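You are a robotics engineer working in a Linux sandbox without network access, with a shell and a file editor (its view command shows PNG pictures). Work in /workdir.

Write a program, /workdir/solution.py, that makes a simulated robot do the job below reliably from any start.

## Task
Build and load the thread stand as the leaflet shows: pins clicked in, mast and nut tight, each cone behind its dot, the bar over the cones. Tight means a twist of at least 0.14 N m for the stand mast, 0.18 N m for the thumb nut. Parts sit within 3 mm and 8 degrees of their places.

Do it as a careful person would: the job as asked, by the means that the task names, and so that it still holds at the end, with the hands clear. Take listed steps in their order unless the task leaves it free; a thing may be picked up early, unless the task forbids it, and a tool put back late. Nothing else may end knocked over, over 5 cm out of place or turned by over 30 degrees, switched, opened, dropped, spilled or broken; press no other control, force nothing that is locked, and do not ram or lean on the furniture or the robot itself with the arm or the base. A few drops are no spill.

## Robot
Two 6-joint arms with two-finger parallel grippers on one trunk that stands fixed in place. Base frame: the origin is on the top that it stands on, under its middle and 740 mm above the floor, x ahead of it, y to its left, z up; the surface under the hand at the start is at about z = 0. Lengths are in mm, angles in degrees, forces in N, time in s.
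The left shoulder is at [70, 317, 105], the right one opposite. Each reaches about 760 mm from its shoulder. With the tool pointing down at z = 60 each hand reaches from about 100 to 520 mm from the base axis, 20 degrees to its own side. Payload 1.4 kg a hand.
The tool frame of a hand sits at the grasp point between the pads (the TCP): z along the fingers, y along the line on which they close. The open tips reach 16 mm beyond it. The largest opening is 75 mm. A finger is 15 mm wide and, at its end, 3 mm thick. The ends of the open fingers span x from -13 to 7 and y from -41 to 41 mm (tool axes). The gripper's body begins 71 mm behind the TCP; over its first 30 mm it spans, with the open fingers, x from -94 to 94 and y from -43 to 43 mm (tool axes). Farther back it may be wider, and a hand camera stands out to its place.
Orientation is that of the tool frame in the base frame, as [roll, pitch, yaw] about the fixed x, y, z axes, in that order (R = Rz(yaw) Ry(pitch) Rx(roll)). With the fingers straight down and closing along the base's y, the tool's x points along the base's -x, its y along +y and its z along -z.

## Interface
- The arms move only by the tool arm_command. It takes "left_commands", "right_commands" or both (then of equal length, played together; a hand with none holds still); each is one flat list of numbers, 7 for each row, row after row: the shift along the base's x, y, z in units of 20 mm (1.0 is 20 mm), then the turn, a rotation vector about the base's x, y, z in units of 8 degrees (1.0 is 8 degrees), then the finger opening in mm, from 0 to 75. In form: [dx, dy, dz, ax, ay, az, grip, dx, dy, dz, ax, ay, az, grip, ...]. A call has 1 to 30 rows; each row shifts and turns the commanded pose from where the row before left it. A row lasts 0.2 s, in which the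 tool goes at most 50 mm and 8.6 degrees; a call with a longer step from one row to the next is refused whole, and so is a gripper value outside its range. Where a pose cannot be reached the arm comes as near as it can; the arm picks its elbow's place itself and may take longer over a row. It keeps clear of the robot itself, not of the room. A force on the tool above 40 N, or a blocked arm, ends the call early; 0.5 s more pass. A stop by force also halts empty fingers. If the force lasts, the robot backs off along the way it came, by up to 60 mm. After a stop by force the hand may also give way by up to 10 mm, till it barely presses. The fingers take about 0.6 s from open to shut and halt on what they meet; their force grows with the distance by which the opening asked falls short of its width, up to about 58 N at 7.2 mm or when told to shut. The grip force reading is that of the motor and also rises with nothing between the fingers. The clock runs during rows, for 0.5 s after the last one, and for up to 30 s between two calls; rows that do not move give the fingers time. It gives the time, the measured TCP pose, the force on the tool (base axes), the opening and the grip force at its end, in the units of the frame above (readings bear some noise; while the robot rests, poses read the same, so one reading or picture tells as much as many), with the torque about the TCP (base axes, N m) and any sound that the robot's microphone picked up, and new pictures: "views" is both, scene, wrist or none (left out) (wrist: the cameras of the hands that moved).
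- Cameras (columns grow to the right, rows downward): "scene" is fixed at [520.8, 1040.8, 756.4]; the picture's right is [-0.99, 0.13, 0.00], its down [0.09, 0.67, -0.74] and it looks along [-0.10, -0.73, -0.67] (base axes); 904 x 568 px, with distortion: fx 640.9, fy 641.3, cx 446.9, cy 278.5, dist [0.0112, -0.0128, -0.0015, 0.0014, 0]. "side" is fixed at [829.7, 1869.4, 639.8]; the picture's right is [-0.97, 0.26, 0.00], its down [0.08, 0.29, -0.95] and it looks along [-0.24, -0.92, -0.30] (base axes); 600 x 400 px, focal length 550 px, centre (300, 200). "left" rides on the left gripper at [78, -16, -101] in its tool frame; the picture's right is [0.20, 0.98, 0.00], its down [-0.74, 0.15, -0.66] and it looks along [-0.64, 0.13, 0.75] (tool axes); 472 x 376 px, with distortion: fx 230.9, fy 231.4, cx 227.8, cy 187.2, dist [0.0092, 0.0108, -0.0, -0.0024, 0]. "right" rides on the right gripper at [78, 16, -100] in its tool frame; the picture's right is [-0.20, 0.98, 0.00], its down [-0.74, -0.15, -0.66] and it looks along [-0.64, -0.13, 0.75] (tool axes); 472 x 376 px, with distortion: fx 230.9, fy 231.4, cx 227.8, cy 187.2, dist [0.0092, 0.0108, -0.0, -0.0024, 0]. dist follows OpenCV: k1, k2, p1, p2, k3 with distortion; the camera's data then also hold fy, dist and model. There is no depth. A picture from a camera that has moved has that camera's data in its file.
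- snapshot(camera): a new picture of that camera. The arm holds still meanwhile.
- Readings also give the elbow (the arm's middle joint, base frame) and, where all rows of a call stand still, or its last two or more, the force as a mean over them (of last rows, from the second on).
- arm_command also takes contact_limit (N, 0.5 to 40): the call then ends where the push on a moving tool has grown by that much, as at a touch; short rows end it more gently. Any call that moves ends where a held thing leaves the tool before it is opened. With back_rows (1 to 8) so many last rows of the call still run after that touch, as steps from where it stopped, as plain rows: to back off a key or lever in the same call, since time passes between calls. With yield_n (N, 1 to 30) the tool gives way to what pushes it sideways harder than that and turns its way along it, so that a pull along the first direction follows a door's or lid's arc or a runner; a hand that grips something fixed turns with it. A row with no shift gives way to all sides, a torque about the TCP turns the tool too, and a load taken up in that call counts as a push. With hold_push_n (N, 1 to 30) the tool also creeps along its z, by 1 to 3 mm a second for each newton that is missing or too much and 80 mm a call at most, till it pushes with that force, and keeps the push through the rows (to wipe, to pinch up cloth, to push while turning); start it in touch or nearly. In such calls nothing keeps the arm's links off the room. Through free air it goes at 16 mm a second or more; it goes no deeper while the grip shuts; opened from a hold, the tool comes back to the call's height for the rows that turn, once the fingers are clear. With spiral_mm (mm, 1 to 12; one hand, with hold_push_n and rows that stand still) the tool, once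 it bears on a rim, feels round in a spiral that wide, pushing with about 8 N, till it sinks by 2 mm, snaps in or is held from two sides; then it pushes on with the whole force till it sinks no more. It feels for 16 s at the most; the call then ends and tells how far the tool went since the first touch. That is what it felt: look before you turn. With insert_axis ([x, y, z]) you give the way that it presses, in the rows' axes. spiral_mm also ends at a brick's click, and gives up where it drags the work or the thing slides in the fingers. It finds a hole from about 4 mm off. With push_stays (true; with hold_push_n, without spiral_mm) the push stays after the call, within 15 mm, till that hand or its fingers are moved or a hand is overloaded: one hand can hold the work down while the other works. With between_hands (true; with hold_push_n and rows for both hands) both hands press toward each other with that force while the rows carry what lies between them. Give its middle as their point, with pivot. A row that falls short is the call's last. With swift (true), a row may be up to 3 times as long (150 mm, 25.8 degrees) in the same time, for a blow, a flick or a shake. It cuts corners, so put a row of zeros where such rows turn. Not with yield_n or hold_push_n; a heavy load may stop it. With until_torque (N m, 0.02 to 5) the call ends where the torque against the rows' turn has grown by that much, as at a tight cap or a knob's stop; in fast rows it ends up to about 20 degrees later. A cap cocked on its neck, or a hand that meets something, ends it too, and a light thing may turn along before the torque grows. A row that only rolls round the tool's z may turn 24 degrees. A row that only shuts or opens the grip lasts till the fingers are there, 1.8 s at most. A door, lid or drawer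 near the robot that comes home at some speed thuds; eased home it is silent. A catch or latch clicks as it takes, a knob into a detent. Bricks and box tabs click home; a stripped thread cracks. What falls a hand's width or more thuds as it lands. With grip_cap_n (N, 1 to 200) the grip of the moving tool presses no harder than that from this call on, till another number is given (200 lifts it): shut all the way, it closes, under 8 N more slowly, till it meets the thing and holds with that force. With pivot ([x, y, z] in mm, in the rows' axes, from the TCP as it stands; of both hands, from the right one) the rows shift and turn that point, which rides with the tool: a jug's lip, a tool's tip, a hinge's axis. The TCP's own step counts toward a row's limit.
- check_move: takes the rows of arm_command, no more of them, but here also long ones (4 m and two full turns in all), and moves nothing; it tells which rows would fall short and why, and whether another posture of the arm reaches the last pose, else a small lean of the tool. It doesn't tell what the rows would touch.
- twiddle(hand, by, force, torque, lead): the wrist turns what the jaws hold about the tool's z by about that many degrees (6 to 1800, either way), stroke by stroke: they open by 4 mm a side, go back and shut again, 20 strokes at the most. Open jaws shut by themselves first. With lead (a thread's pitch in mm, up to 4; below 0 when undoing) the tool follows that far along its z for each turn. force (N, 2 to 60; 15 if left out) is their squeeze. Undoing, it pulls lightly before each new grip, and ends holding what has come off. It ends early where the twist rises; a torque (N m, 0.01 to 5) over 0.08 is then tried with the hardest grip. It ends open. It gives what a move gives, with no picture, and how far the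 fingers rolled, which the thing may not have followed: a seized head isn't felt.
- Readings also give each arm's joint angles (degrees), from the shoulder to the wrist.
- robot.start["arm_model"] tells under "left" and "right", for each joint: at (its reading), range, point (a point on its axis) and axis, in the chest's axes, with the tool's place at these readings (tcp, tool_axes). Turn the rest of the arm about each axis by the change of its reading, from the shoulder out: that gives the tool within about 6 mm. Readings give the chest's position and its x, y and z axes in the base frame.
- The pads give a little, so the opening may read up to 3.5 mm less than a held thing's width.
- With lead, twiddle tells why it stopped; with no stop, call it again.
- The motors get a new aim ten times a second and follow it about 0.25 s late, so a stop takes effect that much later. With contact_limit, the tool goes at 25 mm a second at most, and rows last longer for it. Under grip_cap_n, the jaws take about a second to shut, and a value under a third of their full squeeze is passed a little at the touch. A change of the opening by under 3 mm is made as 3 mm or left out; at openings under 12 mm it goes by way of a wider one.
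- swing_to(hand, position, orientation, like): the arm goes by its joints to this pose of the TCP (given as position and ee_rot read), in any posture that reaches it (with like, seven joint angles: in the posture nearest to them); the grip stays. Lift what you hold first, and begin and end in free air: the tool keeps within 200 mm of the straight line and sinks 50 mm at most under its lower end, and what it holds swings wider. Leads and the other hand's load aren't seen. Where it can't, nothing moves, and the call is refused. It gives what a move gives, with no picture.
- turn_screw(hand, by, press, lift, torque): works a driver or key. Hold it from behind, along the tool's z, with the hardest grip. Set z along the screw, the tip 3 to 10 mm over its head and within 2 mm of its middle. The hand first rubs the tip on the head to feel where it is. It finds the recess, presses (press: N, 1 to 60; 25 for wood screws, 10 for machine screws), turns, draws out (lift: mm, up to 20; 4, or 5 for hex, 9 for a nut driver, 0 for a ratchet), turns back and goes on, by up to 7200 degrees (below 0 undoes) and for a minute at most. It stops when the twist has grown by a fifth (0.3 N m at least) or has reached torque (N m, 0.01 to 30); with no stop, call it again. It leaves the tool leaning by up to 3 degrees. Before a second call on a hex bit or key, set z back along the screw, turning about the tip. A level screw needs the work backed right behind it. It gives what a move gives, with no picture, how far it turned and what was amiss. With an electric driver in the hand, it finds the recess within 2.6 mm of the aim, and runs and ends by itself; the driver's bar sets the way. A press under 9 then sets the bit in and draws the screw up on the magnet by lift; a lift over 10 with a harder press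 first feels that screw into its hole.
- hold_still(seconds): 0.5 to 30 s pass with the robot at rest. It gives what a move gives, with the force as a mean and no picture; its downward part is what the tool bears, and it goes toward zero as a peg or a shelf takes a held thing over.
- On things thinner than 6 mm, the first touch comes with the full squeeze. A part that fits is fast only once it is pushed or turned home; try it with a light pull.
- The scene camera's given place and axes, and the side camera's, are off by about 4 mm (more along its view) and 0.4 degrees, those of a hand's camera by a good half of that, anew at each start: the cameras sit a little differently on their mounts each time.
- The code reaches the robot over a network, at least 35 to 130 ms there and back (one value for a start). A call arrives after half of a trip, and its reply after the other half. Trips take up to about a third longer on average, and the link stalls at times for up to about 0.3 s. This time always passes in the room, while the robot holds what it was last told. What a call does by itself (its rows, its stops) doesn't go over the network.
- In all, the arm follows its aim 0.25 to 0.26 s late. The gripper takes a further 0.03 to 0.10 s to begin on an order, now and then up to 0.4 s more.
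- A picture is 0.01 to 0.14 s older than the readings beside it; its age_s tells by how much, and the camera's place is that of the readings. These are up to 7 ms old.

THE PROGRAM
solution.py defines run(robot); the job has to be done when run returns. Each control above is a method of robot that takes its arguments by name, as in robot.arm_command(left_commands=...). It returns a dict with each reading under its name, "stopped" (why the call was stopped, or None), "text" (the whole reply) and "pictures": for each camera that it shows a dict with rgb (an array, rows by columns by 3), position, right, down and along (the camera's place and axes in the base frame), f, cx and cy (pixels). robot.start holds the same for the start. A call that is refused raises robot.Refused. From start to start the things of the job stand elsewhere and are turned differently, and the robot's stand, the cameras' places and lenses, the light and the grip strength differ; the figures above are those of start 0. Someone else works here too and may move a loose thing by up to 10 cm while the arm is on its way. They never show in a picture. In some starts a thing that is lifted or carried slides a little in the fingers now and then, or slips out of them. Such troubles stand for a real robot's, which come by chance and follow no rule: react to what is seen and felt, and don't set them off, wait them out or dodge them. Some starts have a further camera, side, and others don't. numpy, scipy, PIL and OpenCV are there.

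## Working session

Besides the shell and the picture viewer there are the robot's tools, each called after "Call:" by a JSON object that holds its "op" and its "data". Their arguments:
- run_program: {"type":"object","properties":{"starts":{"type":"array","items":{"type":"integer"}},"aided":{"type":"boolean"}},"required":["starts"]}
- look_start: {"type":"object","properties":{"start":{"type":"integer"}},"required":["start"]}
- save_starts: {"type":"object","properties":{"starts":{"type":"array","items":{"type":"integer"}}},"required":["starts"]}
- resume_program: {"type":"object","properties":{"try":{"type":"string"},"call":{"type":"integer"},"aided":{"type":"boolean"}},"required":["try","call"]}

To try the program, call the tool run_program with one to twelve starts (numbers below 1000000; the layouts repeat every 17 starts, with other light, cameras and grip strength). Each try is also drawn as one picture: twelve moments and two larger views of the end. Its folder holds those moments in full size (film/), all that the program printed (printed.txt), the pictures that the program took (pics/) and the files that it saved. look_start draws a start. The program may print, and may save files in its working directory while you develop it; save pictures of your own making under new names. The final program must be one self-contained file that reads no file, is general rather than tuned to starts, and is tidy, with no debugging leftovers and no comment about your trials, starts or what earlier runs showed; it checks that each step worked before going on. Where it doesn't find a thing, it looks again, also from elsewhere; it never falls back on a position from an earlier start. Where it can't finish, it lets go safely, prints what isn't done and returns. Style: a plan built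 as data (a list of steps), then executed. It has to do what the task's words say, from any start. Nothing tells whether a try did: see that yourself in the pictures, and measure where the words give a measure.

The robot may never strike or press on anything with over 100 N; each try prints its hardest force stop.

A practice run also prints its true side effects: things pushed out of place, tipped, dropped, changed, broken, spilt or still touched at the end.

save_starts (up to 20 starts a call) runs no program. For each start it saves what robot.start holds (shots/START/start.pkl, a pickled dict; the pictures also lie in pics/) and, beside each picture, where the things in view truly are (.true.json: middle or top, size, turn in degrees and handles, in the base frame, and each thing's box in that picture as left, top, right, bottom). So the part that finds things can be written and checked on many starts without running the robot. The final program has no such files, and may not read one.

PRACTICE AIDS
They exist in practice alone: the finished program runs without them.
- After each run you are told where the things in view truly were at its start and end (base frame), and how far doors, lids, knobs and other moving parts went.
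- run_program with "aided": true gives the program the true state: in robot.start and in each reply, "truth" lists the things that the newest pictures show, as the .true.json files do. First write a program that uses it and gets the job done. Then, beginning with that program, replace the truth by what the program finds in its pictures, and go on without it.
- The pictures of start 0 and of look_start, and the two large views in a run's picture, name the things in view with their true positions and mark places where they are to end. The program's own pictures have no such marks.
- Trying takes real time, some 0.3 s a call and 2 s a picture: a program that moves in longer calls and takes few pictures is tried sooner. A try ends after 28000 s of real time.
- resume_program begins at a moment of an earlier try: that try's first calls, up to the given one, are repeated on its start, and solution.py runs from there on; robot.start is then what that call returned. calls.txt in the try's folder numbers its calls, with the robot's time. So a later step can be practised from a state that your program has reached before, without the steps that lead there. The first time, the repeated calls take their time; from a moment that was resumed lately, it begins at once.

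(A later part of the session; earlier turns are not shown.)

View /workdir/tmp/mos039b.png

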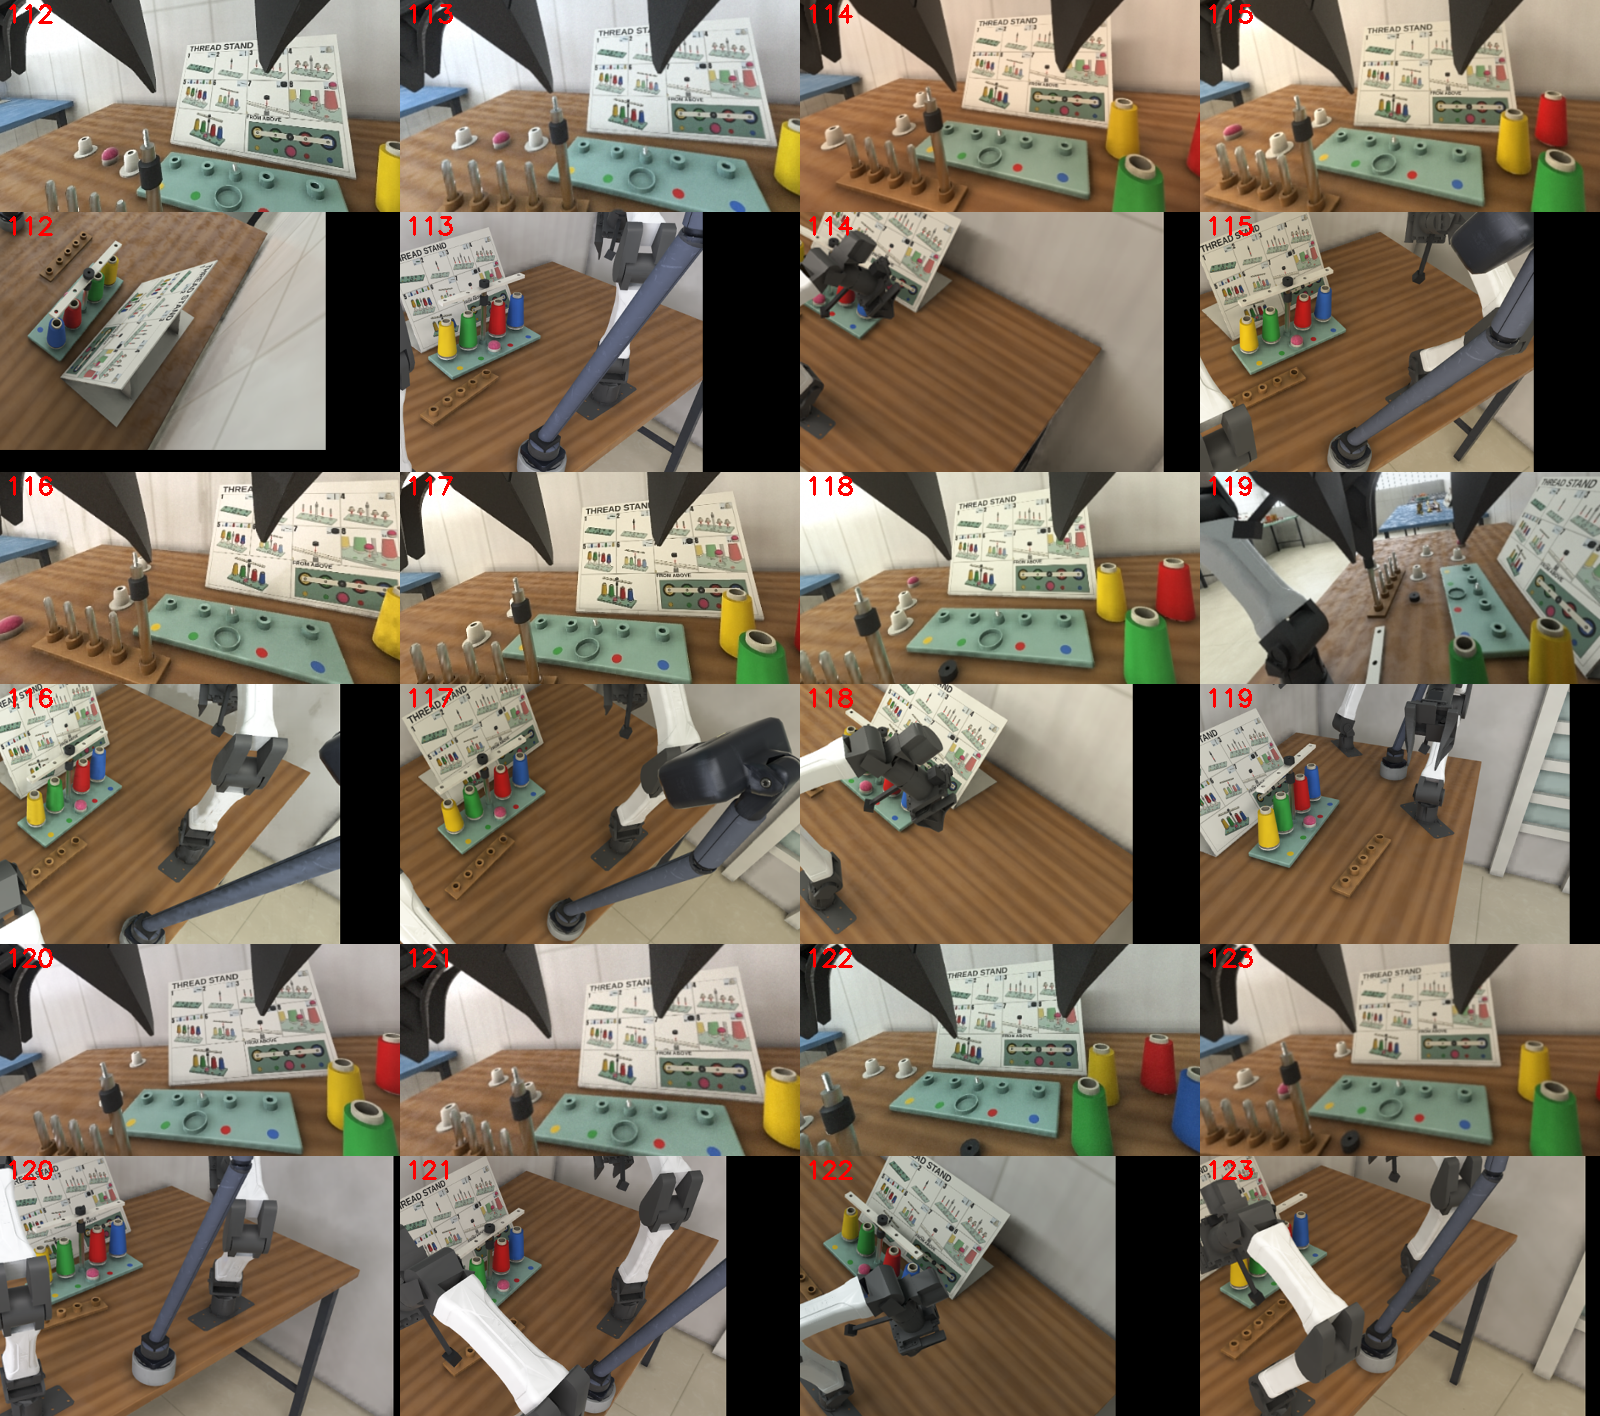

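Call:
{"op": "run_program", "data": {"starts": [124,125,126,127,128,129,130,131,132,133,134,135]}}

```text
start 124: the program ran to its end; ended at 1178 s after 791 calls; force stops 0; side effects: none; picture: runs/040_start124/film.png
truly, at the start (base frame, mm): cone holder middle [169.0, -78.0, 20.0], turned 17.0 degrees; overlock cone middle [569.0, -320.0, 54.0], turned -79.0 degrees; cone holder middle [218.0, 361.0, 20.0], turned 58.0 degrees; overlock cone middle [388.0, -347.0, 54.0], turned -101.0 degrees; cone holder middle [422.0, 201.0, 20.0], turned 60.0 degrees; overlock cone middle [460.0, -487.0, 54.0], turned -125.0 degrees; cone holder middle [371.0, 302.0, 20.0], turned 164.0 degrees; overlock cone middle [339.0, -455.0, 54.0], turned -106.0 degrees; guide bar middle [233.0, -324.0, 5.0], turned -85.0 degrees; pin cushion middle [206.0, 103.0, 17.0], turned -180.0 degrees; spool pin middle [295.0, 196.0, 51.0], turned -96.0 degrees; spool pin middle [290.0, 149.0, 51.0], turned -96.0 degrees; spool pin middle [285.0, 101.0, 51.0], turned -96.0 degrees; spool pin middle [279.0, 53.0, 51.0], turned -96.0 degrees; stand mast middle [273.0, -3.0, 103.0], turned -96.0 degrees; thumb nut middle [265.0, -98.0, 9.0], turned -80.0 degrees
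truly, at the end (base frame, mm): cone holder middle [438.0, -235.0, 50.0], turned -42.0 degrees; overlock cone middle [439.0, 34.0, 88.0], turned -55.0 degrees; cone holder middle [439.0, 35.0, 50.0], turned -29.0 degrees; overlock cone middle [439.0, -42.0, 88.0], turned -1.0 degrees; cone holder middle [438.0, -158.0, 50.0], turned 59.0 degrees; overlock cone middle [438.0, -159.0, 88.0], turned -16.0 degrees; cone holder middle [439.0, -42.0, 50.0], turned 92.0 degrees; overlock cone middle [439.0, -236.0, 88.0], turned -66.0 degrees; guide bar middle [439.0, -101.0, 200.0], turned 90.0 degrees; pin cushion middle [385.0, -100.0, 33.0], turned 119.0 degrees; spool pin middle [438.0, 35.0, 57.0], turned -102.0 degrees; spool pin middle [438.0, -235.0, 57.0], turned -152.0 degrees; spool pin middle [438.0, -42.0, 57.0], turned -100.0 degrees; spool pin middle [438.0, -158.0, 57.0], turned 150.0 degrees; stand mast middle [438.0, -100.0, 123.0], turned -120.0 degrees; thumb nut middle [438.0, -100.0, 214.0], turned -154.0 degrees
The mast is tight at 0.45 N m.
Setback with the cone at 135 mm along the row: the yellow cone is not where it was.
The nut is tight at 0.69 N m.
The thread stand is built and loaded.

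start 125: the program ran to its end; ended at 1289 s after 877 calls; force stops 0; side effects: none; picture: runs/040_start125/film.png
truly, at the start (base frame, mm): cone holder middle [419.0, 292.0, 20.0], turned -39.0 degrees; overlock cone middle [546.0, -251.0, 54.0], turned -72.0 degrees; cone holder middle [451.0, 402.0, 20.0], turned -113.0 degrees; overlock cone middle [344.0, -224.0, 54.0], turned -101.0 degrees; cone holder middle [518.0, 318.0, 20.0], turned 176.0 degrees; overlock cone middle [581.0, -357.0, 54.0], turned 34.0 degrees; cone holder middle [318.0, 442.0, 20.0], turned -102.0 degrees; overlock cone middle [396.0, -378.0, 54.0], turned 159.0 degrees; guide bar middle [257.0, -223.0, 5.0], turned -88.0 degrees; pin cushion middle [236.0, 309.0, 17.0], turned -133.0 degrees; spool pin middle [149.0, 165.0, 51.0], turned -80.0 degrees; spool pin middle [157.0, 118.0, 51.0], turned -80.0 degrees; spool pin middle [166.0, 71.0, 51.0], turned -80.0 degrees; spool pin middle [175.0, 23.0, 51.0], turned -80.0 degrees; stand mast middle [185.0, -32.0, 103.0], turned -80.0 degrees; thumb nut middle [315.0, -97.0, 9.0], turned 172.0 degrees
truly, at the end (base frame, mm): cone holder middle [438.0, 58.0, 50.0], turned -107.0 degrees; overlock cone middle [438.0, 135.0, 88.0], turned -33.0 degrees; cone holder middle [437.0, -58.0, 50.0], turned -156.0 degrees; overlock cone middle [437.0, 59.0, 88.0], turned 4.0 degrees; cone holder middle [439.0, 135.0, 50.0], turned 157.0 degrees; overlock cone middle [438.0, -58.0, 88.0], turned 114.0 degrees; cone holder middle [438.0, -135.0, 50.0], turned 172.0 degrees; overlock cone middle [438.0, -136.0, 88.0], turned -171.0 degrees; guide bar middle [437.0, 1.0, 200.0], turned -90.0 degrees; pin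 cushion middle [384.0, -1.0, 33.0], turned 147.0 degrees; spool pin middle [438.0, -58.0, 57.0], turned -80.0 degrees; spool pin middle [438.0, -135.0, 57.0], turned -140.0 degrees; spool pin middle [438.0, 135.0, 57.0], turned -32.0 degrees; spool pin middle [438.0, 58.0, 57.0], turned -92.0 degrees; stand mast middle [438.0, 0.0, 123.0], turned -113.0 degrees; thumb nut middle [438.0, 0.0, 214.0], turned 162.0 degrees
The mast is tight at 0.26 N m.
Setback with the cone at 58 mm along the row: the green cone is not where it was.
Setback with the cone at 135 mm along the row: the right arm does not reach that far.
The nut is tight at 0.50 N m.
The thread stand is built and loaded.

start 126: the program ran to its end; ended at 1174 s after 777 calls; force stops 0; side effects: none; picture: runs/040_start126/film.png
truly, at the start (base frame, mm): cone holder middle [347.0, 289.0, 20.0], turned 112.0 degrees; overlock cone middle [447.0, -348.0, 54.0], turned -77.0 degrees; cone holder middle [429.0, 132.0, 20.0], turned 24.0 degrees; overlock cone middle [328.0, -344.0, 54.0], turned -81.0 degrees; cone holder middle [550.0, 182.0, 20.0], turned 151.0 degrees; overlock cone middle [468.0, -442.0, 54.0], turned -108.0 degrees; cone holder middle [642.0, 287.0, 20.0], turned -127.0 degrees; overlock cone middle [375.0, -447.0, 54.0], turned -105.0 degrees; guide bar middle [197.0, -308.0, 5.0], turned -105.0 degrees; pin cushion middle [106.0, 153.0, 17.0], turned 120.0 degrees; spool pin middle [236.0, 199.0, 51.0], turned -82.0 degrees; spool pin middle [242.0, 152.0, 51.0], turned -82.0 degrees; spool pin middle [248.0, 104.0, 51.0], turned -82.0 degrees; spool pin middle [255.0, 57.0, 51.0], turned -82.0 degrees; stand mast middle [262.0, 1.0, 103.0], turned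 -82.0 degrees; thumb nut middle [310.0, -193.0, 9.0], turned -94.0 degrees
truly, at the end (base frame, mm): cone holder middle [437.0, -158.0, 50.0], turned 62.0 degrees; overlock cone middle [438.0, 35.0, 88.0], turned -37.0 degrees; cone holder middle [438.0, -234.0, 50.0], turned -16.0 degrees; overlock cone middle [439.0, -42.0, 88.0], turned 9.0 degrees; cone holder middle [438.0, 35.0, 50.0], turned 130.0 degrees; overlock cone middle [437.0, -159.0, 88.0], turned -8.0 degrees; cone holder middle [439.0, -42.0, 50.0], turned 163.0 degrees; overlock cone middle [438.0, -236.0, 88.0], turned -75.0 degrees; guide bar middle [438.0, -101.0, 200.0], turned -90.0 degrees; pin cushion middle [384.0, -100.0, 33.0], turned 19.0 degrees; spool pin middle [438.0, -235.0, 57.0], turned -141.0 degrees; spool pin middle [438.0, -42.0, 57.0], turned -100.0 degrees; spool pin middle [438.0, -158.0, 57.0], turned 160.0 degrees; stand mast middle [438.0, -100.0, 123.0], turned -110.0 degrees; thumb nut middle [438.0, -100.0, 214.0], turned -159.0 degrees; pin block middle [248.0, 100.0, 13.0], turned -82.0 degrees
The mast is tight at 0.34 N m.
Setback with the holder at -58 mm along the row: no arm can bring the holder to its place.
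The nut is tight at 0.76 N m.
The thread stand is built and loaded.

start 127: the program ran to its end; ended at 1319 s after 944 calls; force stops 0; side effects: none; picture: runs/040_start127/film.png
truly, at the start (base frame, mm): cone holder middle [274.0, 147.0, 20.0], turned 1.0 degrees; overlock cone middle [452.0, -244.0, 54.0], turned -85.0 degrees; cone holder middle [413.0, 436.0, 20.0], turned -77.0 degrees; overlock cone middle [345.0, -233.0, 54.0], turned -91.0 degrees; cone holder middle [591.0, 161.0, 20.0], turned -176.0 degrees; overlock cone middle [480.0, -376.0, 54.0], turned -92.0 degrees; cone holder middle [334.0, 328.0, 20.0], turned -54.0 degrees; overlock cone middle [347.0, -360.0, 54.0], turned -67.0 degrees; guide bar middle [252.0, -241.0, 5.0], turned 92.0 degrees; pin cushion middle [440.0, 278.0, 17.0], turned 134.0 degrees; spool pin middle [187.0, 140.0, 51.0], turned -100.0 degrees; spool pin middle [179.0, 93.0, 51.0], turned -100.0 degrees; spool pin middle [171.0, 46.0, 51.0], turned -100.0 degrees; spool pin middle [163.0, -2.0, 51.0], turned -100.0 degrees; stand mast middle [153.0, -57.0, 103.0], turned -100.0 degrees; thumb nut middle [304.0, -27.0, 9.0], turned -80.0 degrees
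truly, at the end (base frame, mm): cone holder middle [438.0, -58.0, 50.0], turned 11.0 degrees; overlock cone middle [440.0, 135.0, 88.0], turned -46.0 degrees; cone holder middle [439.0, 58.0, 50.0], turned -175.0 degrees; overlock cone middle [439.0, 59.0, 88.0], turned -71.0 degrees; cone holder middle [438.0, -135.0, 50.0], turned -168.0 degrees; overlock cone middle [439.0, -58.0, 88.0], turned -13.0 degrees; cone holder middle [439.0, 135.0, 50.0], turned -85.0 degrees; overlock cone middle [438.0, -135.0, 88.0], turned 12.0 degrees; guide bar middle [438.0, 0.0, 200.0], turned 90.0 degrees; pin cushion middle [384.0, 0.0, 33.0], turned 123.0 degrees; spool pin middle [438.0, -58.0, 57.0], turned -94.0 degrees; spool pin middle [438.0, -135.0, 57.0], turned -153.0 degrees; spool pin middle [438.0, 58.0, 57.0], turned -109.0 degrees; spool pin middle [438.0, 135.0, 57.0], turned -49.0 degrees; stand mast middle [438.0, 0.0, 123.0], turned -60.0 degrees; thumb nut middle [438.0, 0.0, 214.0], turned -92.0 degrees
The mast is tight at 0.32 N m.
Setback with the cone at -135 mm along the row: the blue cone is not where it was.
The nut is tight at 0.39 N m.
The thread stand is built and loaded.

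start 128: the program ran to its end; ended at 1094 s after 736 calls; force stops 0; side effects: none; picture: runs/040_start128/film.png
truly, at the start (base frame, mm): cone holder middle [170.0, -14.0, 20.0], turned 32.0 degrees; overlock cone middle [440.0, -399.0, 54.0], turned -106.0 degrees; cone holder middle [503.0, 288.0, 20.0], turned 1.0 degrees; overlock cone middle [346.0, -378.0, 54.0], turned 100.0 degrees; cone holder middle [547.0, 112.0, 20.0], turned 16.0 degrees; overlock cone middle [537.0, -492.0, 54.0], turned -104.0 degrees; cone holder middle [453.0, 207.0, 20.0], turned -122.0 degrees; overlock cone middle [352.0, -527.0, 54.0], turned -128.0 degrees; guide bar middle [259.0, -350.0, 5.0], turned -89.0 degrees; pin cushion middle [378.0, 78.0, 17.0], turned -32.0 degrees; spool pin middle [268.0, 106.0, 51.0], turned -84.0 degrees; spool pin middle [274.0, 58.0, 51.0], turned -84.0 degrees; spool pin middle [279.0, 10.0, 51.0], turned -84.0 degrees; spool pin middle [285.0, -37.0, 51.0], turned -84.0 degrees; stand mast middle [291.0, -93.0, 103.0], turned -84.0 degrees; stand base middle [420.0, -150.0, 21.0], turned -90.0 degrees
truly, at the end (base frame, mm): cone holder middle [438.0, -285.0, 50.0], turned -30.0 degrees; overlock cone middle [438.0, -16.0, 88.0], turned -55.0 degrees; cone holder middle [438.0, -15.0, 50.0], turned -22.0 degrees; overlock cone middle [439.0, -92.0, 88.0], turned 170.0 degrees; cone holder middle [439.0, -92.0, 50.0], turned -35.0 degrees; overlock cone middle [438.0, -209.0, 88.0], turned -45.0 degrees; cone holder middle [438.0, -208.0, 50.0], turned -132.0 degrees; overlock cone middle [438.0, -285.0, 88.0], turned -89.0 degrees; guide bar middle [437.0, -151.0, 200.0], turned 91.0 degrees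; pin cushion middle [384.0, -150.0, 33.0], turned -52.0 degrees; spool pin middle [438.0, -92.0, 57.0], turned -80.0 degrees; spool pin middle [438.0, -208.0, 57.0], turned 169.0 degrees; spool pin middle [438.0, -285.0, 57.0], turned -141.0 degrees; spool pin middle [438.0, -15.0, 57.0], turned -69.0 degrees; stand mast middle [438.0, -150.0, 123.0], turned -100.0 degrees; pin block middle [279.0, 6.0, 13.0], turned -84.0 degrees
The mast is tight at 0.44 N m.
The nut is tight at 0.66 N m.
The thread stand is built and loaded.

start 129: the program ran to its end; ended at 1239 s after 813 calls; force stops 0; side effects: none; picture: runs/040_start129/film.png
truly, at the start (base frame, mm): cone holder middle [164.0, 106.0, 20.0], turned 168.0 degrees; overlock cone middle [449.0, -395.0, 54.0], turned -135.0 degrees; cone holder middle [421.0, 93.0, 20.0], turned 31.0 degrees; overlock cone middle [358.0, -389.0, 54.0], turned -83.0 degrees; cone holder middle [176.0, -10.0, 20.0], turned 148.0 degrees; overlock cone middle [539.0, -473.0, 54.0], turned -87.0 degrees; cone holder middle [443.0, 279.0, 20.0], turned -125.0 degrees; overlock cone middle [346.0, -503.0, 54.0], turned -140.0 degrees; guide bar middle [169.0, -280.0, 5.0], turned -87.0 degrees; pin cushion middle [429.0, 171.0, 17.0], turned -87.0 degrees; spool pin middle [265.0, 100.0, 51.0], turned -90.0 degrees; spool pin middle [265.0, 52.0, 51.0], turned -90.0 degrees; spool pin middle [265.0, 4.0, 51.0], turned -90.0 degrees; spool pin middle [265.0, -44.0, 51.0], turned -90.0 degrees; stand mast middle [265.0, -100.0, 103.0], turned -90.0 degrees; thumb nut middle [254.0, -250.0, 9.0], turned -111.0 degrees
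truly, at the end (base frame, mm): cone holder middle [438.0, -92.0, 50.0], turned 147.0 degrees; overlock cone middle [438.0, -15.0, 88.0], turned -85.0 degrees; cone holder middle [438.0, -208.0, 50.0], turned 52.0 degrees; overlock cone middle [439.0, -92.0, 88.0], turned 18.0 degrees; cone holder middle [438.0, -285.0, 50.0], turned 88.0 degrees; overlock cone middle [438.0, -209.0, 88.0], turned -26.0 degrees; cone holder middle [437.0, -15.0, 50.0], turned -161.0 degrees; overlock cone middle [438.0, -284.0, 88.0], turned -110.0 degrees; guide bar middle [438.0, -151.0, 200.0], turned 90.0 degrees; pin cushion middle [383.0, -150.0, 33.0], turned -128.0 degrees; spool pin middle [438.0, -285.0, 57.0], turned -140.0 degrees; spool pin middle [438.0, -92.0, 57.0], turned -100.0 degrees; spool pin middle [438.0, -208.0, 57.0], turned 160.0 degrees; spool pin middle [438.0, -15.0, 57.0], turned -69.0 degrees; stand mast middle [438.0, -150.0, 123.0], turned -111.0 degrees; thumb nut middle [438.0, -150.0, 214.0], turned 158.0 degrees
The mast is tight at 0.28 N m.
The nut is tight at 0.53 N m.
Setback with the cushion at 0 mm along the row: the cushion is not where it was.
The thread stand is built and loaded.

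start 130: the program ran to its end; ended at 1058 s after 699 calls; force stops 0; side effects: none; picture: runs/040_start130/film.png
truly, at the start (base frame, mm): cone holder middle [139.0, -9.0, 20.0], turned -107.0 degrees; overlock cone middle [459.0, -437.0, 54.0], turned -81.0 degrees; cone holder middle [415.0, 279.0, 20.0], turned -31.0 degrees; overlock cone middle [373.0, -445.0, 54.0], turned -91.0 degrees; cone holder middle [450.0, 74.0, 20.0], turned -97.0 degrees; overlock cone middle [577.0, -529.0, 54.0], turned -122.0 degrees; cone holder middle [171.0, 178.0, 20.0], turned -169.0 degrees; overlock cone middle [365.0, -528.0, 54.0], turned -58.0 degrees; guide bar middle [276.0, -410.0, 5.0], turned -95.0 degrees; pin cushion middle [430.0, 164.0, 17.0], turned -172.0 degrees; spool pin middle [272.0, 93.0, 51.0], turned -80.0 degrees; spool pin middle [280.0, 45.0, 51.0], turned -80.0 degrees; spool pin middle [289.0, -2.0, 51.0], turned -80.0 degrees; spool pin middle [297.0, -49.0, 51.0], turned -80.0 degrees; stand mast middle [307.0, -104.0, 103.0], turned -80.0 degrees; thumb nut middle [311.0, -179.0, 9.0], turned -120.0 degrees
truly, at the end (base frame, mm): cone holder middle [438.0, -258.0, 50.0], turned 133.0 degrees; overlock cone middle [437.0, -65.0, 88.0], turned -31.0 degrees; cone holder middle [438.0, -66.0, 50.0], turned -81.0 degrees; overlock cone middle [437.0, -142.0, 88.0], turned -11.0 degrees; cone holder middle [438.0, -335.0, 50.0], turned -137.0 degrees; overlock cone middle [438.0, -258.0, 88.0], turned -51.0 degrees; cone holder middle [438.0, -142.0, 50.0], turned 172.0 degrees; overlock cone middle [438.0, -334.0, 88.0], turned -18.0 degrees; guide bar middle [438.0, -201.0, 200.0], turned 91.0 degrees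; pin cushion middle [383.0, -200.0, 33.0], turned 148.0 degrees; spool pin middle [438.0, -335.0, 57.0], turned -141.0 degrees; spool pin middle [438.0, -142.0, 57.0], turned -100.0 degrees; spool pin middle [438.0, -65.0, 57.0], turned -132.0 degrees; spool pin middle [438.0, -258.0, 57.0], turned -179.0 degrees; stand mast middle [438.0, -200.0, 123.0], turned -100.0 degrees; thumb nut middle [438.0, -200.0, 214.0], turned -177.0 degrees
The mast is tight at 0.31 N m.
The nut is tight at 0.52 N m.
The thread stand is built and loaded.

start 131: the program ran to its end; ended at 1186 s after 791 calls; force stops 0; side effects: none; picture: runs/040_start131/film.png
truly, at the start (base frame, mm): cone holder middle [69.0, 91.0, 20.0], turned 38.0 degrees; overlock cone middle [481.0, -337.0, 54.0], turned -123.0 degrees; cone holder middle [356.0, 317.0, 20.0], turned 63.0 degrees; overlock cone middle [327.0, -326.0, 54.0], turned -97.0 degrees; cone holder middle [437.0, 181.0, 20.0], turned 75.0 degrees; overlock cone middle [467.0, -457.0, 54.0], turned -82.0 degrees; cone holder middle [572.0, 247.0, 20.0], turned -132.0 degrees; overlock cone middle [359.0, -431.0, 54.0], turned 77.0 degrees; guide bar middle [163.0, -243.0, 5.0], turned -85.0 degrees; pin cushion middle [209.0, 233.0, 17.0], turned 67.0 degrees; spool pin middle [294.0, 137.0, 51.0], turned -89.0 degrees; spool pin middle [296.0, 89.0, 51.0], turned -89.0 degrees; spool pin middle [297.0, 41.0, 51.0], turned -89.0 degrees; spool pin middle [298.0, -7.0, 51.0], turned -89.0 degrees; stand mast middle [299.0, -63.0, 103.0], turned -89.0 degrees; thumb nut middle [276.0, -173.0, 9.0], turned -90.0 degrees
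truly, at the end (base frame, mm): cone holder middle [438.0, -235.0, 50.0], turned 39.0 degrees; overlock cone middle [439.0, 34.0, 88.0], turned -83.0 degrees; cone holder middle [438.0, -42.0, 50.0], turned -7.0 degrees; overlock cone middle [438.0, -41.0, 88.0], turned -27.0 degrees; cone holder middle [438.0, -158.0, 50.0], turned 96.0 degrees; overlock cone middle [438.0, -158.0, 88.0], turned 31.0 degrees; cone holder middle [438.0, 35.0, 50.0], turned -152.0 degrees; overlock cone middle [438.0, -235.0, 88.0], turned 107.0 degrees; guide bar middle [438.0, -100.0, 200.0], turned -91.0 degrees; pin cushion middle [383.0, -100.0, 33.0], turned -2.0 degrees; spool pin middle [438.0, -158.0, 57.0], turned 161.0 degrees; stand mast middle [438.0, -100.0, 123.0], turned -110.0 degrees; thumb nut middle [438.0, -100.0, 214.0], turned -130.0 degrees; pin block middle [296.0, 37.0, 13.0], turned -89.0 degrees
The mast is tight at 0.35 N m.
Setback with the holder at 135 mm along the row: the holder is not where it was.
Setback with the bar at 0 mm along the row: the bar has slipped out of the fingers.
Setback with the bar at 0 mm along the row: the bar is not where it was.
The nut is tight at 0.43 N m.
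The thread stand is built and loaded.

start 132: the program ran to its end; ended at 1327 s after 852 calls; force stops 0; side effects: none; picture: runs/040_start132/film.png
truly, at the start (base frame, mm): cone holder middle [181.0, 242.0, 20.0], turned -132.0 degrees; overlock cone middle [461.0, -330.0, 54.0], turned -100.0 degrees; cone holder middle [183.0, -89.0, 20.0], turned -126.0 degrees; overlock cone middle [354.0, -360.0, 54.0], turned -110.0 degrees; cone holder middle [513.0, 166.0, 20.0], turned -89.0 degrees; overlock cone middle [557.0, -418.0, 54.0], turned -107.0 degrees; cone holder middle [389.0, 177.0, 20.0], turned -148.0 degrees; overlock cone middle [397.0, -460.0, 54.0], turned -91.0 degrees; guide bar middle [193.0, -311.0, 5.0], turned -92.0 degrees; pin cushion middle [406.0, 367.0, 17.0], turned 142.0 degrees; spool pin middle [287.0, 171.0, 51.0], turned -90.0 degrees; spool pin middle [287.0, 123.0, 51.0], turned -90.0 degrees; spool pin middle [288.0, 75.0, 51.0], turned -90.0 degrees; spool pin middle [288.0, 27.0, 51.0], turned -90.0 degrees; stand mast middle [289.0, -29.0, 103.0], turned -90.0 degrees; thumb nut middle [286.0, -222.0, 9.0], turned -71.0 degrees
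truly, at the end (base frame, mm): cone holder middle [437.0, -235.0, 50.0], turned 167.0 degrees; overlock cone middle [439.0, 35.0, 88.0], turned -60.0 degrees; cone holder middle [438.0, -42.0, 50.0], turned -123.0 degrees; overlock cone middle [438.0, -42.0, 88.0], turned -44.0 degrees; cone holder middle [438.0, 35.0, 50.0], turned -110.0 degrees; overlock cone middle [438.0, -159.0, 88.0], turned -17.0 degrees; cone holder middle [438.0, -158.0, 50.0], turned -138.0 degrees; overlock cone middle [438.0, -235.0, 88.0], turned -51.0 degrees; guide bar middle [439.0, -101.0, 200.0], turned -91.0 degrees; pin cushion middle [384.0, -100.0, 33.0], turned 121.0 degrees; spool pin middle [438.0, 35.0, 57.0], turned -101.0 degrees; spool pin middle [438.0, -235.0, 57.0], turned -139.0 degrees; spool pin middle [438.0, -42.0, 57.0], turned -100.0 degrees; spool pin middle [438.0, -158.0, 57.0], turned 162.0 degrees; stand mast middle [438.0, -100.0, 123.0], turned -109.0 degrees; thumb nut middle [438.0, -100.0, 214.0], turned -122.0 degrees
The mast is tight at 0.30 N m.
The nut is tight at 0.52 N m.
The thread stand is built and loaded.

start 133: the program ran to its end; ended at 1054 s after 693 calls; force stops 0; side effects: none; picture: runs/040_start133/film.png
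truly, at the start (base frame, mm): cone holder middle [197.0, -9.0, 20.0], turned -150.0 degrees; overlock cone middle [464.0, -462.0, 54.0], turned -102.0 degrees; cone holder middle [125.0, 165.0, 20.0], turned 40.0 degrees; overlock cone middle [368.0, -452.0, 54.0], turned 109.0 degrees; cone holder middle [437.0, 69.0, 20.0], turned 134.0 degrees; overlock cone middle [438.0, -565.0, 54.0], turned -86.0 degrees; cone holder middle [609.0, 137.0, 20.0], turned 179.0 degrees; overlock cone middle [349.0, -549.0, 54.0], turned -107.0 degrees; guide bar middle [205.0, -416.0, 5.0], turned -83.0 degrees; pin cushion middle [303.0, 217.0, 17.0], turned 23.0 degrees; spool pin middle [310.0, 104.0, 51.0], turned -91.0 degrees; spool pin middle [309.0, 56.0, 51.0], turned -91.0 degrees; spool pin middle [309.0, 8.0, 51.0], turned -91.0 degrees; spool pin middle [308.0, -40.0, 51.0], turned -91.0 degrees; stand mast middle [307.0, -96.0, 103.0], turned -91.0 degrees; thumb nut middle [303.0, -249.0, 9.0], turned -70.0 degrees
truly, at the end (base frame, mm): cone holder middle [438.0, -335.0, 50.0], turned 141.0 degrees; overlock cone middle [437.0, -65.0, 88.0], turned -51.0 degrees; cone holder middle [438.0, -258.0, 50.0], turned 9.0 degrees; overlock cone middle [438.0, -142.0, 88.0], turned -166.0 degrees; cone holder middle [437.0, -142.0, 50.0], turned 145.0 degrees; overlock cone middle [438.0, -258.0, 88.0], turned -95.0 degrees; cone holder middle [438.0, -65.0, 50.0], turned 159.0 degrees; overlock cone middle [439.0, -335.0, 88.0], turned -77.0 degrees; guide bar middle [438.0, -201.0, 200.0], turned 91.0 degrees; pin cushion middle [384.0, -201.0, 33.0], turned -38.0 degrees; spool pin middle [438.0, -335.0, 57.0], turned -150.0 degrees; spool pin middle [438.0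, -142.0, 57.0], turned -100.0 degrees; spool pin middle [438.0, -65.0, 57.0], turned -130.0 degrees; spool pin middle [438.0, -258.0, 57.0], turned 165.0 degrees; stand mast middle [438.0, -200.0, 123.0], turned -120.0 degrees; thumb nut middle [438.0, -200.0, 214.0], turned -100.0 degrees
The mast is tight at 0.41 N m.
Setback with the cone at 58 mm along the row: the green cone is not where it was.
The nut is tight at 0.50 N m.
The thread stand is built and loaded.

start 134: the program ran to its end; ended at 1132 s after 778 calls; force stops 0; side effects: none; picture: runs/040_start134/film.png
truly, at the start (base frame, mm): cone holder middle [150.0, 243.0, 20.0], turned -81.0 degrees; overlock cone middle [447.0, -361.0, 54.0], turned -78.0 degrees; cone holder middle [166.0, -31.0, 20.0], turned 171.0 degrees; overlock cone middle [340.0, -352.0, 54.0], turned -113.0 degrees; cone holder middle [394.0, 182.0, 20.0], turned -151.0 degrees; overlock cone middle [457.0, -474.0, 54.0], turned -89.0 degrees; cone holder middle [507.0, 165.0, 20.0], turned 39.0 degrees; overlock cone middle [345.0, -461.0, 54.0], turned -75.0 degrees; guide bar middle [211.0, -270.0, 5.0], turned -87.0 degrees; pin cushion middle [161.0, 96.0, 17.0], turned 9.0 degrees; spool pin middle [280.0, 154.0, 51.0], turned -82.0 degrees; spool pin middle [286.0, 106.0, 51.0], turned -82.0 degrees; spool pin middle [293.0, 59.0, 51.0], turned -82.0 degrees; spool pin middle [299.0, 11.0, 51.0], turned -82.0 degrees; stand mast middle [307.0, -44.0, 103.0], turned -82.0 degrees; thumb nut middle [267.0, -218.0, 9.0], turned -114.0 degrees
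truly, at the end (base frame, mm): cone holder middle [438.0, -235.0, 50.0], turned 140.0 degrees; overlock cone middle [439.0, 34.0, 88.0], turned -12.0 degrees; cone holder middle [439.0, -42.0, 50.0], turned 170.0 degrees; overlock cone middle [438.0, -42.0, 88.0], turned -33.0 degrees; cone holder middle [437.0, -158.0, 50.0], turned -137.0 degrees; overlock cone middle [438.0, -158.0, 88.0], turned 71.0 degrees; cone holder middle [438.0, 35.0, 50.0], turned 28.0 degrees; overlock cone middle [438.0, -235.0, 88.0], turned -34.0 degrees; guide bar middle [438.0, -100.0, 200.0], turned -90.0 degrees; pin cushion middle [385.0, -99.0, 33.0], turned -62.0 degrees; spool pin middle [438.0, 35.0, 57.0], turned -101.0 degrees; spool pin middle [438.0, -235.0, 57.0], turned -130.0 degrees; spool pin middle [438.0, -42.0, 57.0], turned -101.0 degrees; spool pin middle [438.0, -158.0, 57.0], turned -179.0 degrees; stand mast middle [438.0, -100.0, 123.0], turned -100.0 degrees; thumb nut middle [438.0, -100.0, 214.0], turned -170.0 degrees
The mast is tight at 0.27 N m.
The nut is tight at 0.33 N m.
The thread stand is built and loaded.

start 135: the program ran to its end; ended at 1099 s after 734 calls; force stops 0; side effects: none; picture: runs/040_start135/film.png
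truly, at the start (base frame, mm): cone holder middle [182.0, -38.0, 20.0], turned 74.0 degrees; overlock cone middle [487.0, -329.0, 54.0], turned -97.0 degrees; cone holder middle [514.0, 216.0, 20.0], turned -62.0 degrees; overlock cone middle [346.0, -339.0, 54.0], turned -95.0 degrees; cone holder middle [429.0, 157.0, 20.0], turned 97.0 degrees; overlock cone middle [497.0, -437.0, 54.0], turned -104.0 degrees; cone holder middle [298.0, 340.0, 20.0], turned 119.0 degrees; overlock cone middle [357.0, -463.0, 54.0], turned 176.0 degrees; guide bar middle [226.0, -300.0, 5.0], turned -69.0 degrees; pin cushion middle [629.0, 287.0, 17.0], turned -122.0 degrees; spool pin middle [263.0, 216.0, 51.0], turned -88.0 degrees; spool pin middle [265.0, 168.0, 51.0], turned -88.0 degrees; spool pin middle [266.0, 120.0, 51.0], turned -88.0 degrees; spool pin middle [268.0, 72.0, 51.0], turned -88.0 degrees; stand mast middle [270.0, 16.0, 103.0], turned -88.0 degrees; thumb nut middle [322.0, -45.0, 9.0], turned -93.0 degrees
truly, at the end (base frame, mm): cone holder middle [437.0, -235.0, 50.0], turned 23.0 degrees; overlock cone middle [439.0, 35.0, 88.0], turned -57.0 degrees; cone holder middle [438.0, -42.0, 50.0], turned -122.0 degrees; overlock cone middle [439.0, -43.0, 88.0], turned -35.0 degrees; cone holder middle [438.0, -158.0, 50.0], turned 116.0 degrees; overlock cone middle [437.0, -158.0, 88.0], turned -4.0 degrees; cone holder middle [438.0, 35.0, 50.0], turned 79.0 degrees; overlock cone middle [437.0, -236.0, 88.0], turned -144.0 degrees; guide bar middle [438.0, -100.0, 200.0], turned 90.0 degrees; pin cushion middle [383.0, -100.0, 33.0], turned -132.0 degrees; spool pin middle [438.0, 35.0, 57.0], turned -100.0 degrees; spool pin middle [438.0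, -235.0, 57.0], turned -141.0 degrees; spool pin middle [438.0, -42.0, 57.0], turned -118.0 degrees; spool pin middle [438.0, -158.0, 57.0], turned 160.0 degrees; stand mast middle [438.0, -100.0, 123.0], turned -109.0 degrees; thumb nut middle [438.0, -100.0, 214.0], turned -122.0 degrees
The mast is tight at 0.35 N m.
The nut is tight at 0.58 N m.
The thread stand is built and loaded.
```

```bash
cd /workdir; cmp solution.py bak/final_039.py && cmp solution.py runs/040_start135/solution.py && echo same; python3 dev/lint.py solution.py; grep -n "open(\|DBG\|note(\|pickle\|truth\|imwrite" solution.py; head -22 solution.py; python3 - <<'EOF'
import cv2,glob,json,numpy as np
A,B=[],[]
for n in range(124,136):
    f=sorted(p for p in glob.glob(f'runs/040_start{n}/pics/*.png') if 'left' in p or 'right' in p)[-1]
    im=cv2.resize(cv2.imread(f)[::-1,::-1][126:],(400,212)).copy();cv2.putText(im,str(n),(5,22),0,.8,(0,0,255),2);A.append(im)
    im=cv2.resize(cv2.imread(sorted(glob.glob(f'runs/040_start{n}/film/*'))[-1]),(400,250),interpolation=cv2.INTER_AREA);cv2.putText(im,str(n),(5,22),0,.8,(0,0,255),2);B.append(im)
cv2.imwrite('tmp/mos040.png',np.vstack([np.hstack(T[k:k+4]) for k in (0,4,8) for T in (A,B)]))
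EOF
ls runs/040_start131/pics/*.png | sed 's/.*\///;s/.png//' | tr '\n' ' '; echo; ls runs/039_start114/pics/*.png | sed 's/.*\///;s/.png//' | tr '\n' ' '
```

```text
same
"""Build and load the thread stand as its leaflet shows.

One Kalman filter holds the places of all things and the errors of the arms and cameras; it is
updated by fitting the outlines of the things to every picture. The plan is a list of steps. Each
step picks a part, carries it on a collision-free path, homes in by sight, fits it and checks it.
Lengths are in mm, angles in degrees (rotation vectors in radians), forces in N.
"""
import contextlib
import itertools
from dataclasses import dataclass, replace

import cv2
import numpy as np
from scipy.sparse.csgraph import dijkstra
from scipy.spatial.distance import cdist
from scipy.spatial.transform import Rotation

UP = np.array([0.0, 0.0, 1.0])
DEG = np.pi / 180


class Trouble(Exception):
000_left 000_right 000_scene 000_side 004_scene 007_left 010_right 011_scene 015_right 017_right 019_right 023_right 025_right 028_right 032_right 041_right 051_right 060_right 068_right 074_right 081_right 088_right 094_right 100_right 107_right 115_right 117_right 118_scene 121_left 123_left 125_left 129_left 131_left 133_left 136_left 150_left 151_scene 154_right 156_right 158_right 162_right 164_right 166_right 169_right 181_right 182_scene 184_right 186_right 188_right 191_right 195_right 197_right 203_right 214_right 215_scene 217_right 219_right 221_right 224_right 227_right 229_right 234_right 246_right 247_scene 250_left 254_left 255_scene 257_left 259_right 260_scene 261_scene 264_left 266_left 268_left 271_left 273_left 276_left 279_left 289_left 290_scene 292_left 294_left 296_left 299_left 301_left 303_left 306_left 315_left 316_scene 319_right 321_right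 323_right 326_right 329_right 331_right 334_right 342_right 343_scene 346_right 348_right 350_right 353_right 355_right 358_right 363_right 373_right 374_scene 376_right 378_right 380_right 383_right 385_right 391_right 392_scene 395_left 397_left 399_left 402_left 404_left 406_left 410_left 417_left 421_left 425_left 429_left 433_left 434_scene 437_right 439_right 441_right 444_right 446_right 448_right 451_right 458_right 462_right 466_right 467_scene 469_right 472_right 474_right 477_right 480_right 482_right 486_right 493_right 497_right 501_right 502_scene 504_right 506_right 508_right 511_right 513_right 515_right 518_right 524_right 528_right 532_right 533_scene 537_left 539_left 541_left 544_left 546_left 552_left 553_scene 556_right 558_right 560_right 566_right 567_scene 569_left 570_right 571_scene 572_scene 575_right 579_right 580_scene 582_left 583_right 584_scene 585_scene 588_right 590_right 592_right 595_right 597_right 599_right 602_right 607_right 608_scene 610_right 616_right 617_scene 619_right 624_right 625_scene 626_scene 628_right 630_right 632_right 635_right 637_right 639_right 643_right 650_right 656_right 667_right 675_right 681_right 690_right 695_right 700_right 705_right 711_right 717_right 722_right 727_right 733_right 738_right 744_right 749_right 754_right 761_right 766_right 771_right 776_right 781_right 787_right 792_right 798_right 805_right 807_right 808_scene 811_right 813_right 815_right 818_right 820_right 822_right 825_right 830_right 831_scene 833_right 
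000_left 000_right 000_scene 000_side 004_scene 006_left 009_right 011_left 014_right 015_scene 019_right 021_right 023_right 027_right 029_right 032_right 038_right 046_right 056_right 065_right 071_right 078_right 085_right 091_right 098_right 104_right 110_right 117_right 125_right 127_right 128_scene 131_left 133_left 135_left 139_left 141_left 143_left 146_left 158_left 159_scene 162_right 164_right 166_right 170_right 172_right 174_right 177_right 192_right 193_scene 195_right 197_right 199_right 203_right 206_right 208_right 211_right 225_right 226_scene 228_right 230_right 232_right 235_right 238_right 240_right 243_right 254_right 255_scene 258_left 260_left 262_left 265_left 268_left 270_left 274_left 284_left 285_scene 287_left 289_left 291_left 294_left 296_left 298_left 302_left 310_left 311_scene 314_right 316_right 318_right 322_right 325_right 327_right 330_right 340_right 341_scene 344_right 346_right 348_right 351_right 353_right 355_right 359_right 368_right 369_scene 371_right 373_right 375_right 378_right 380_right 386_right 387_scene 390_left 392_left 394_left 397_left 399_left 401_left 405_left 411_left 415_left 416_scene 419_right 422_right 424_right 431_right 432_scene 434_left 436_right 437_scene 438_scene 441_right 443_right 445_right 449_right 452_right 454_right 457_right 465_right 469_right 470_scene 472_right 474_right 476_right 479_right 481_right 483_right 488_right 495_right 501_right 505_right 506_scene 508_right 510_right 512_right 516_right 518_right 520_right 523_right 529_right 533_right 538_right 542_right 543_scene 547_left 549_left 551_left 554_left 556_left 562_left 563_scene 566_right 568_right 570_right 573_right 575_right 577_right 581_right 586_right 587_scene 589_right 595_right 596_scene 598_right 603_right 604_scene 605_scene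 607_right 609_right 611_right 614_right 616_right 618_right 623_right 629_right 639_right 647_right 653_right 659_right 664_right 672_right 677_right 683_right 688_right 693_right 698_right 703_right 709_right 714_right 719_right 724_right 729_right 735_right 740_right 745_right 750_right 756_right 762_right 768_right 770_right 771_scene 774_right 776_right 778_right 781_right 783_right 785_right 788_right 793_right 794_scene 796_right 
```

View /workdir/tmp/mos040.png

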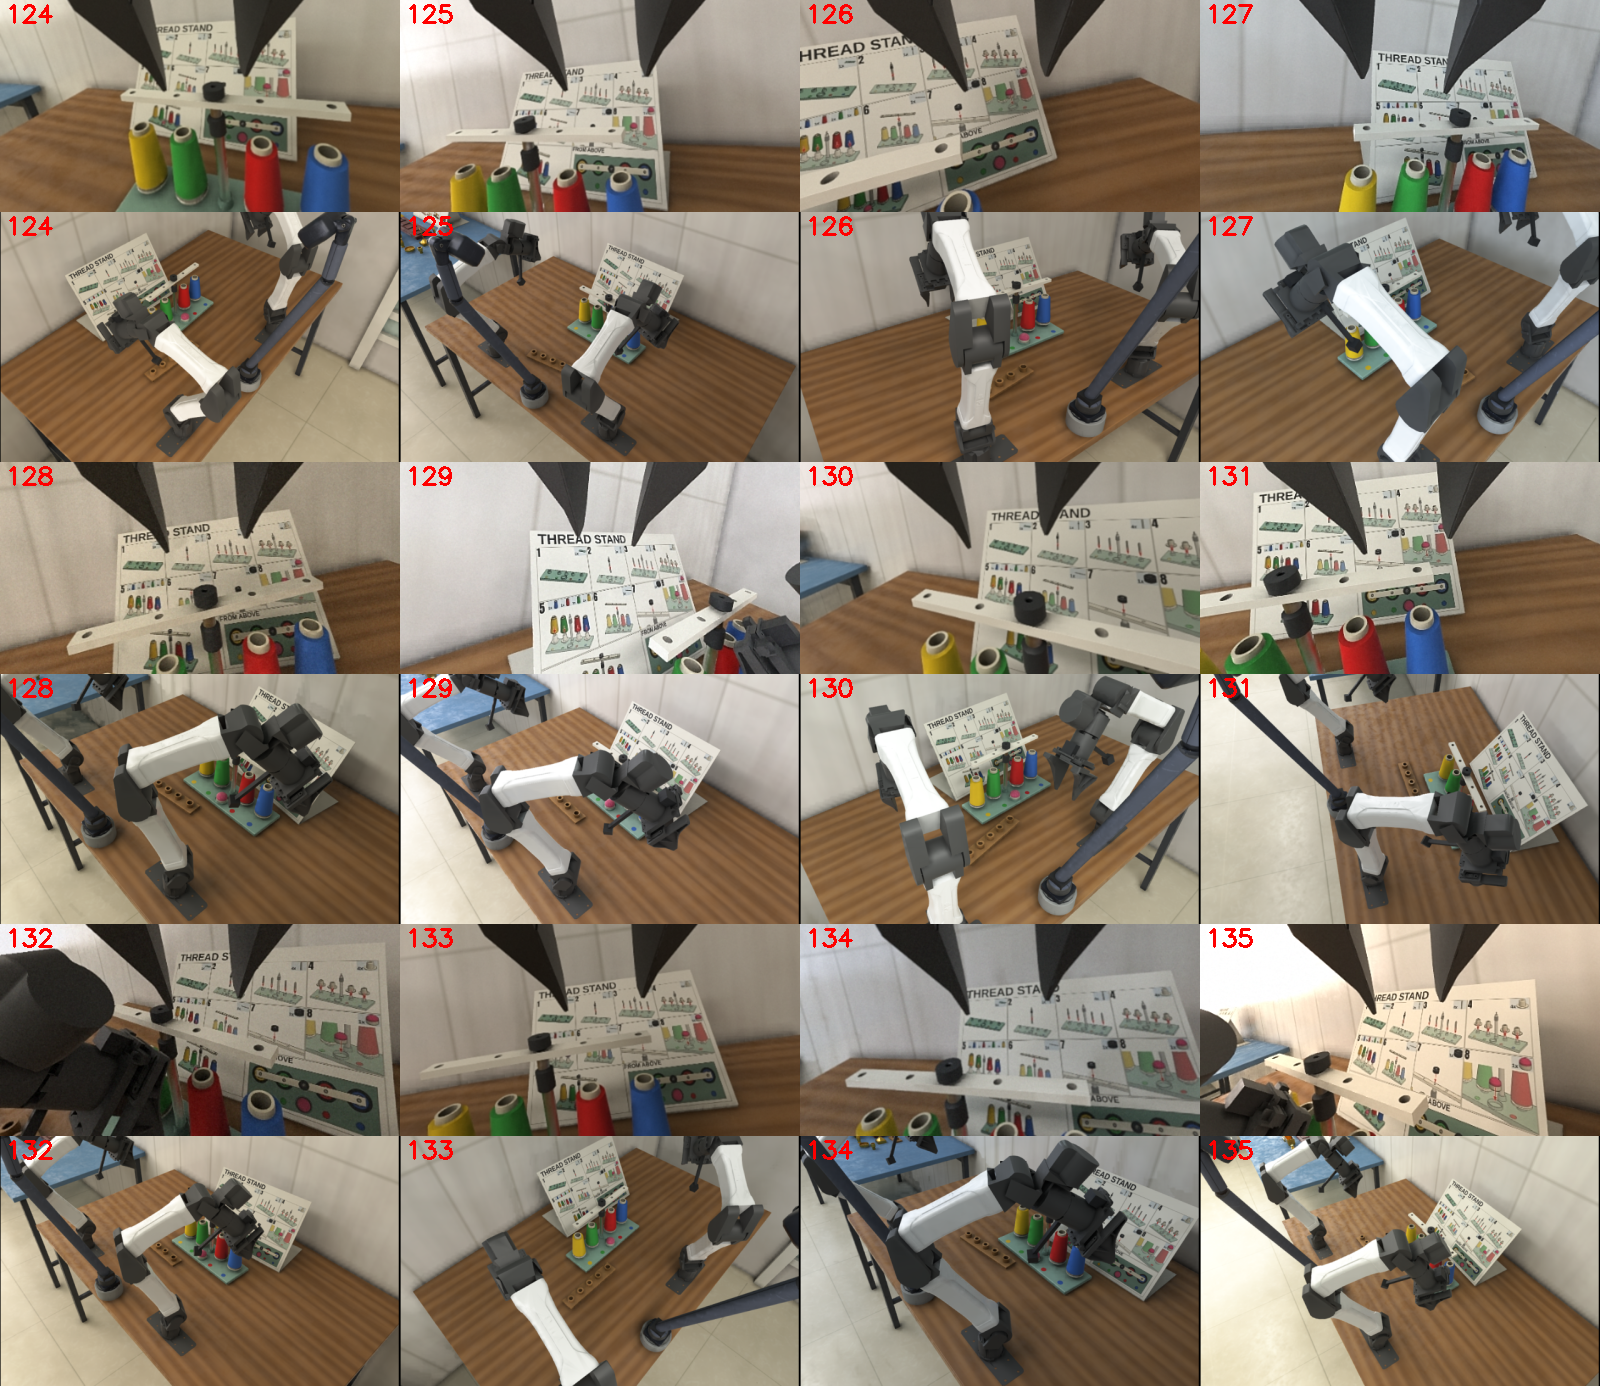

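```bash
cd /workdir && python3 - <<'EOF'
import cv2,numpy as np
rows=[]
for d,names in (('039_start114','416_scene 424_right 431_right 432_scene'),('040_start131','553_scene 560_right 566_right 567_scene'),('040_start131','572_scene 575_right 579_right 580_scene')):
    r=[]
    for k in names.split():
        im=cv2.resize(cv2.imread(f'runs/{d}/pics/{k}.png'),(480 if 'scene' in k else 376,300),interpolation=cv2.INTER_AREA);cv2.putText(im,d[-3:]+' '+k,(5,22),0,.7,(0,0,255),2);r.append(im)
    rows.append(np.hstack(r))
cv2.imwrite('tmp/slips.png',np.vstack(rows))
EOF
cat runs/0{39,40}_start*/printed.txt | grep -c "not where"; grep -l "not where" runs/0{39,40}_start*/printed.txt | wc -l; cat runs/0{39,40}_start*/printed.txt | grep Setback | grep -v "not where"; for k in mast nut; do cat runs/0{39,40}_start*/printed.txt | grep "$k is tight" | sort | sed -n '1p;$p'; done; cat runs/0{39,40}_start*/printed.txt | grep -c "built and loaded"
```

```text
13
11
Setback with the cone at -58 mm along the row: the red cone has slipped out of the fingers.
Setback with the cone at 135 mm along the row: the right arm does not reach that far.
Setback with the holder at -58 mm along the row: no arm can bring the holder to its place.
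Setback with the bar at 0 mm along the row: the bar has slipped out of the fingers.
The mast is tight at 0.23 N m.
The mast is tight at 0.45 N m.
The nut is tight at 0.33 N m.
The nut is tight at 0.76 N m.
24
```

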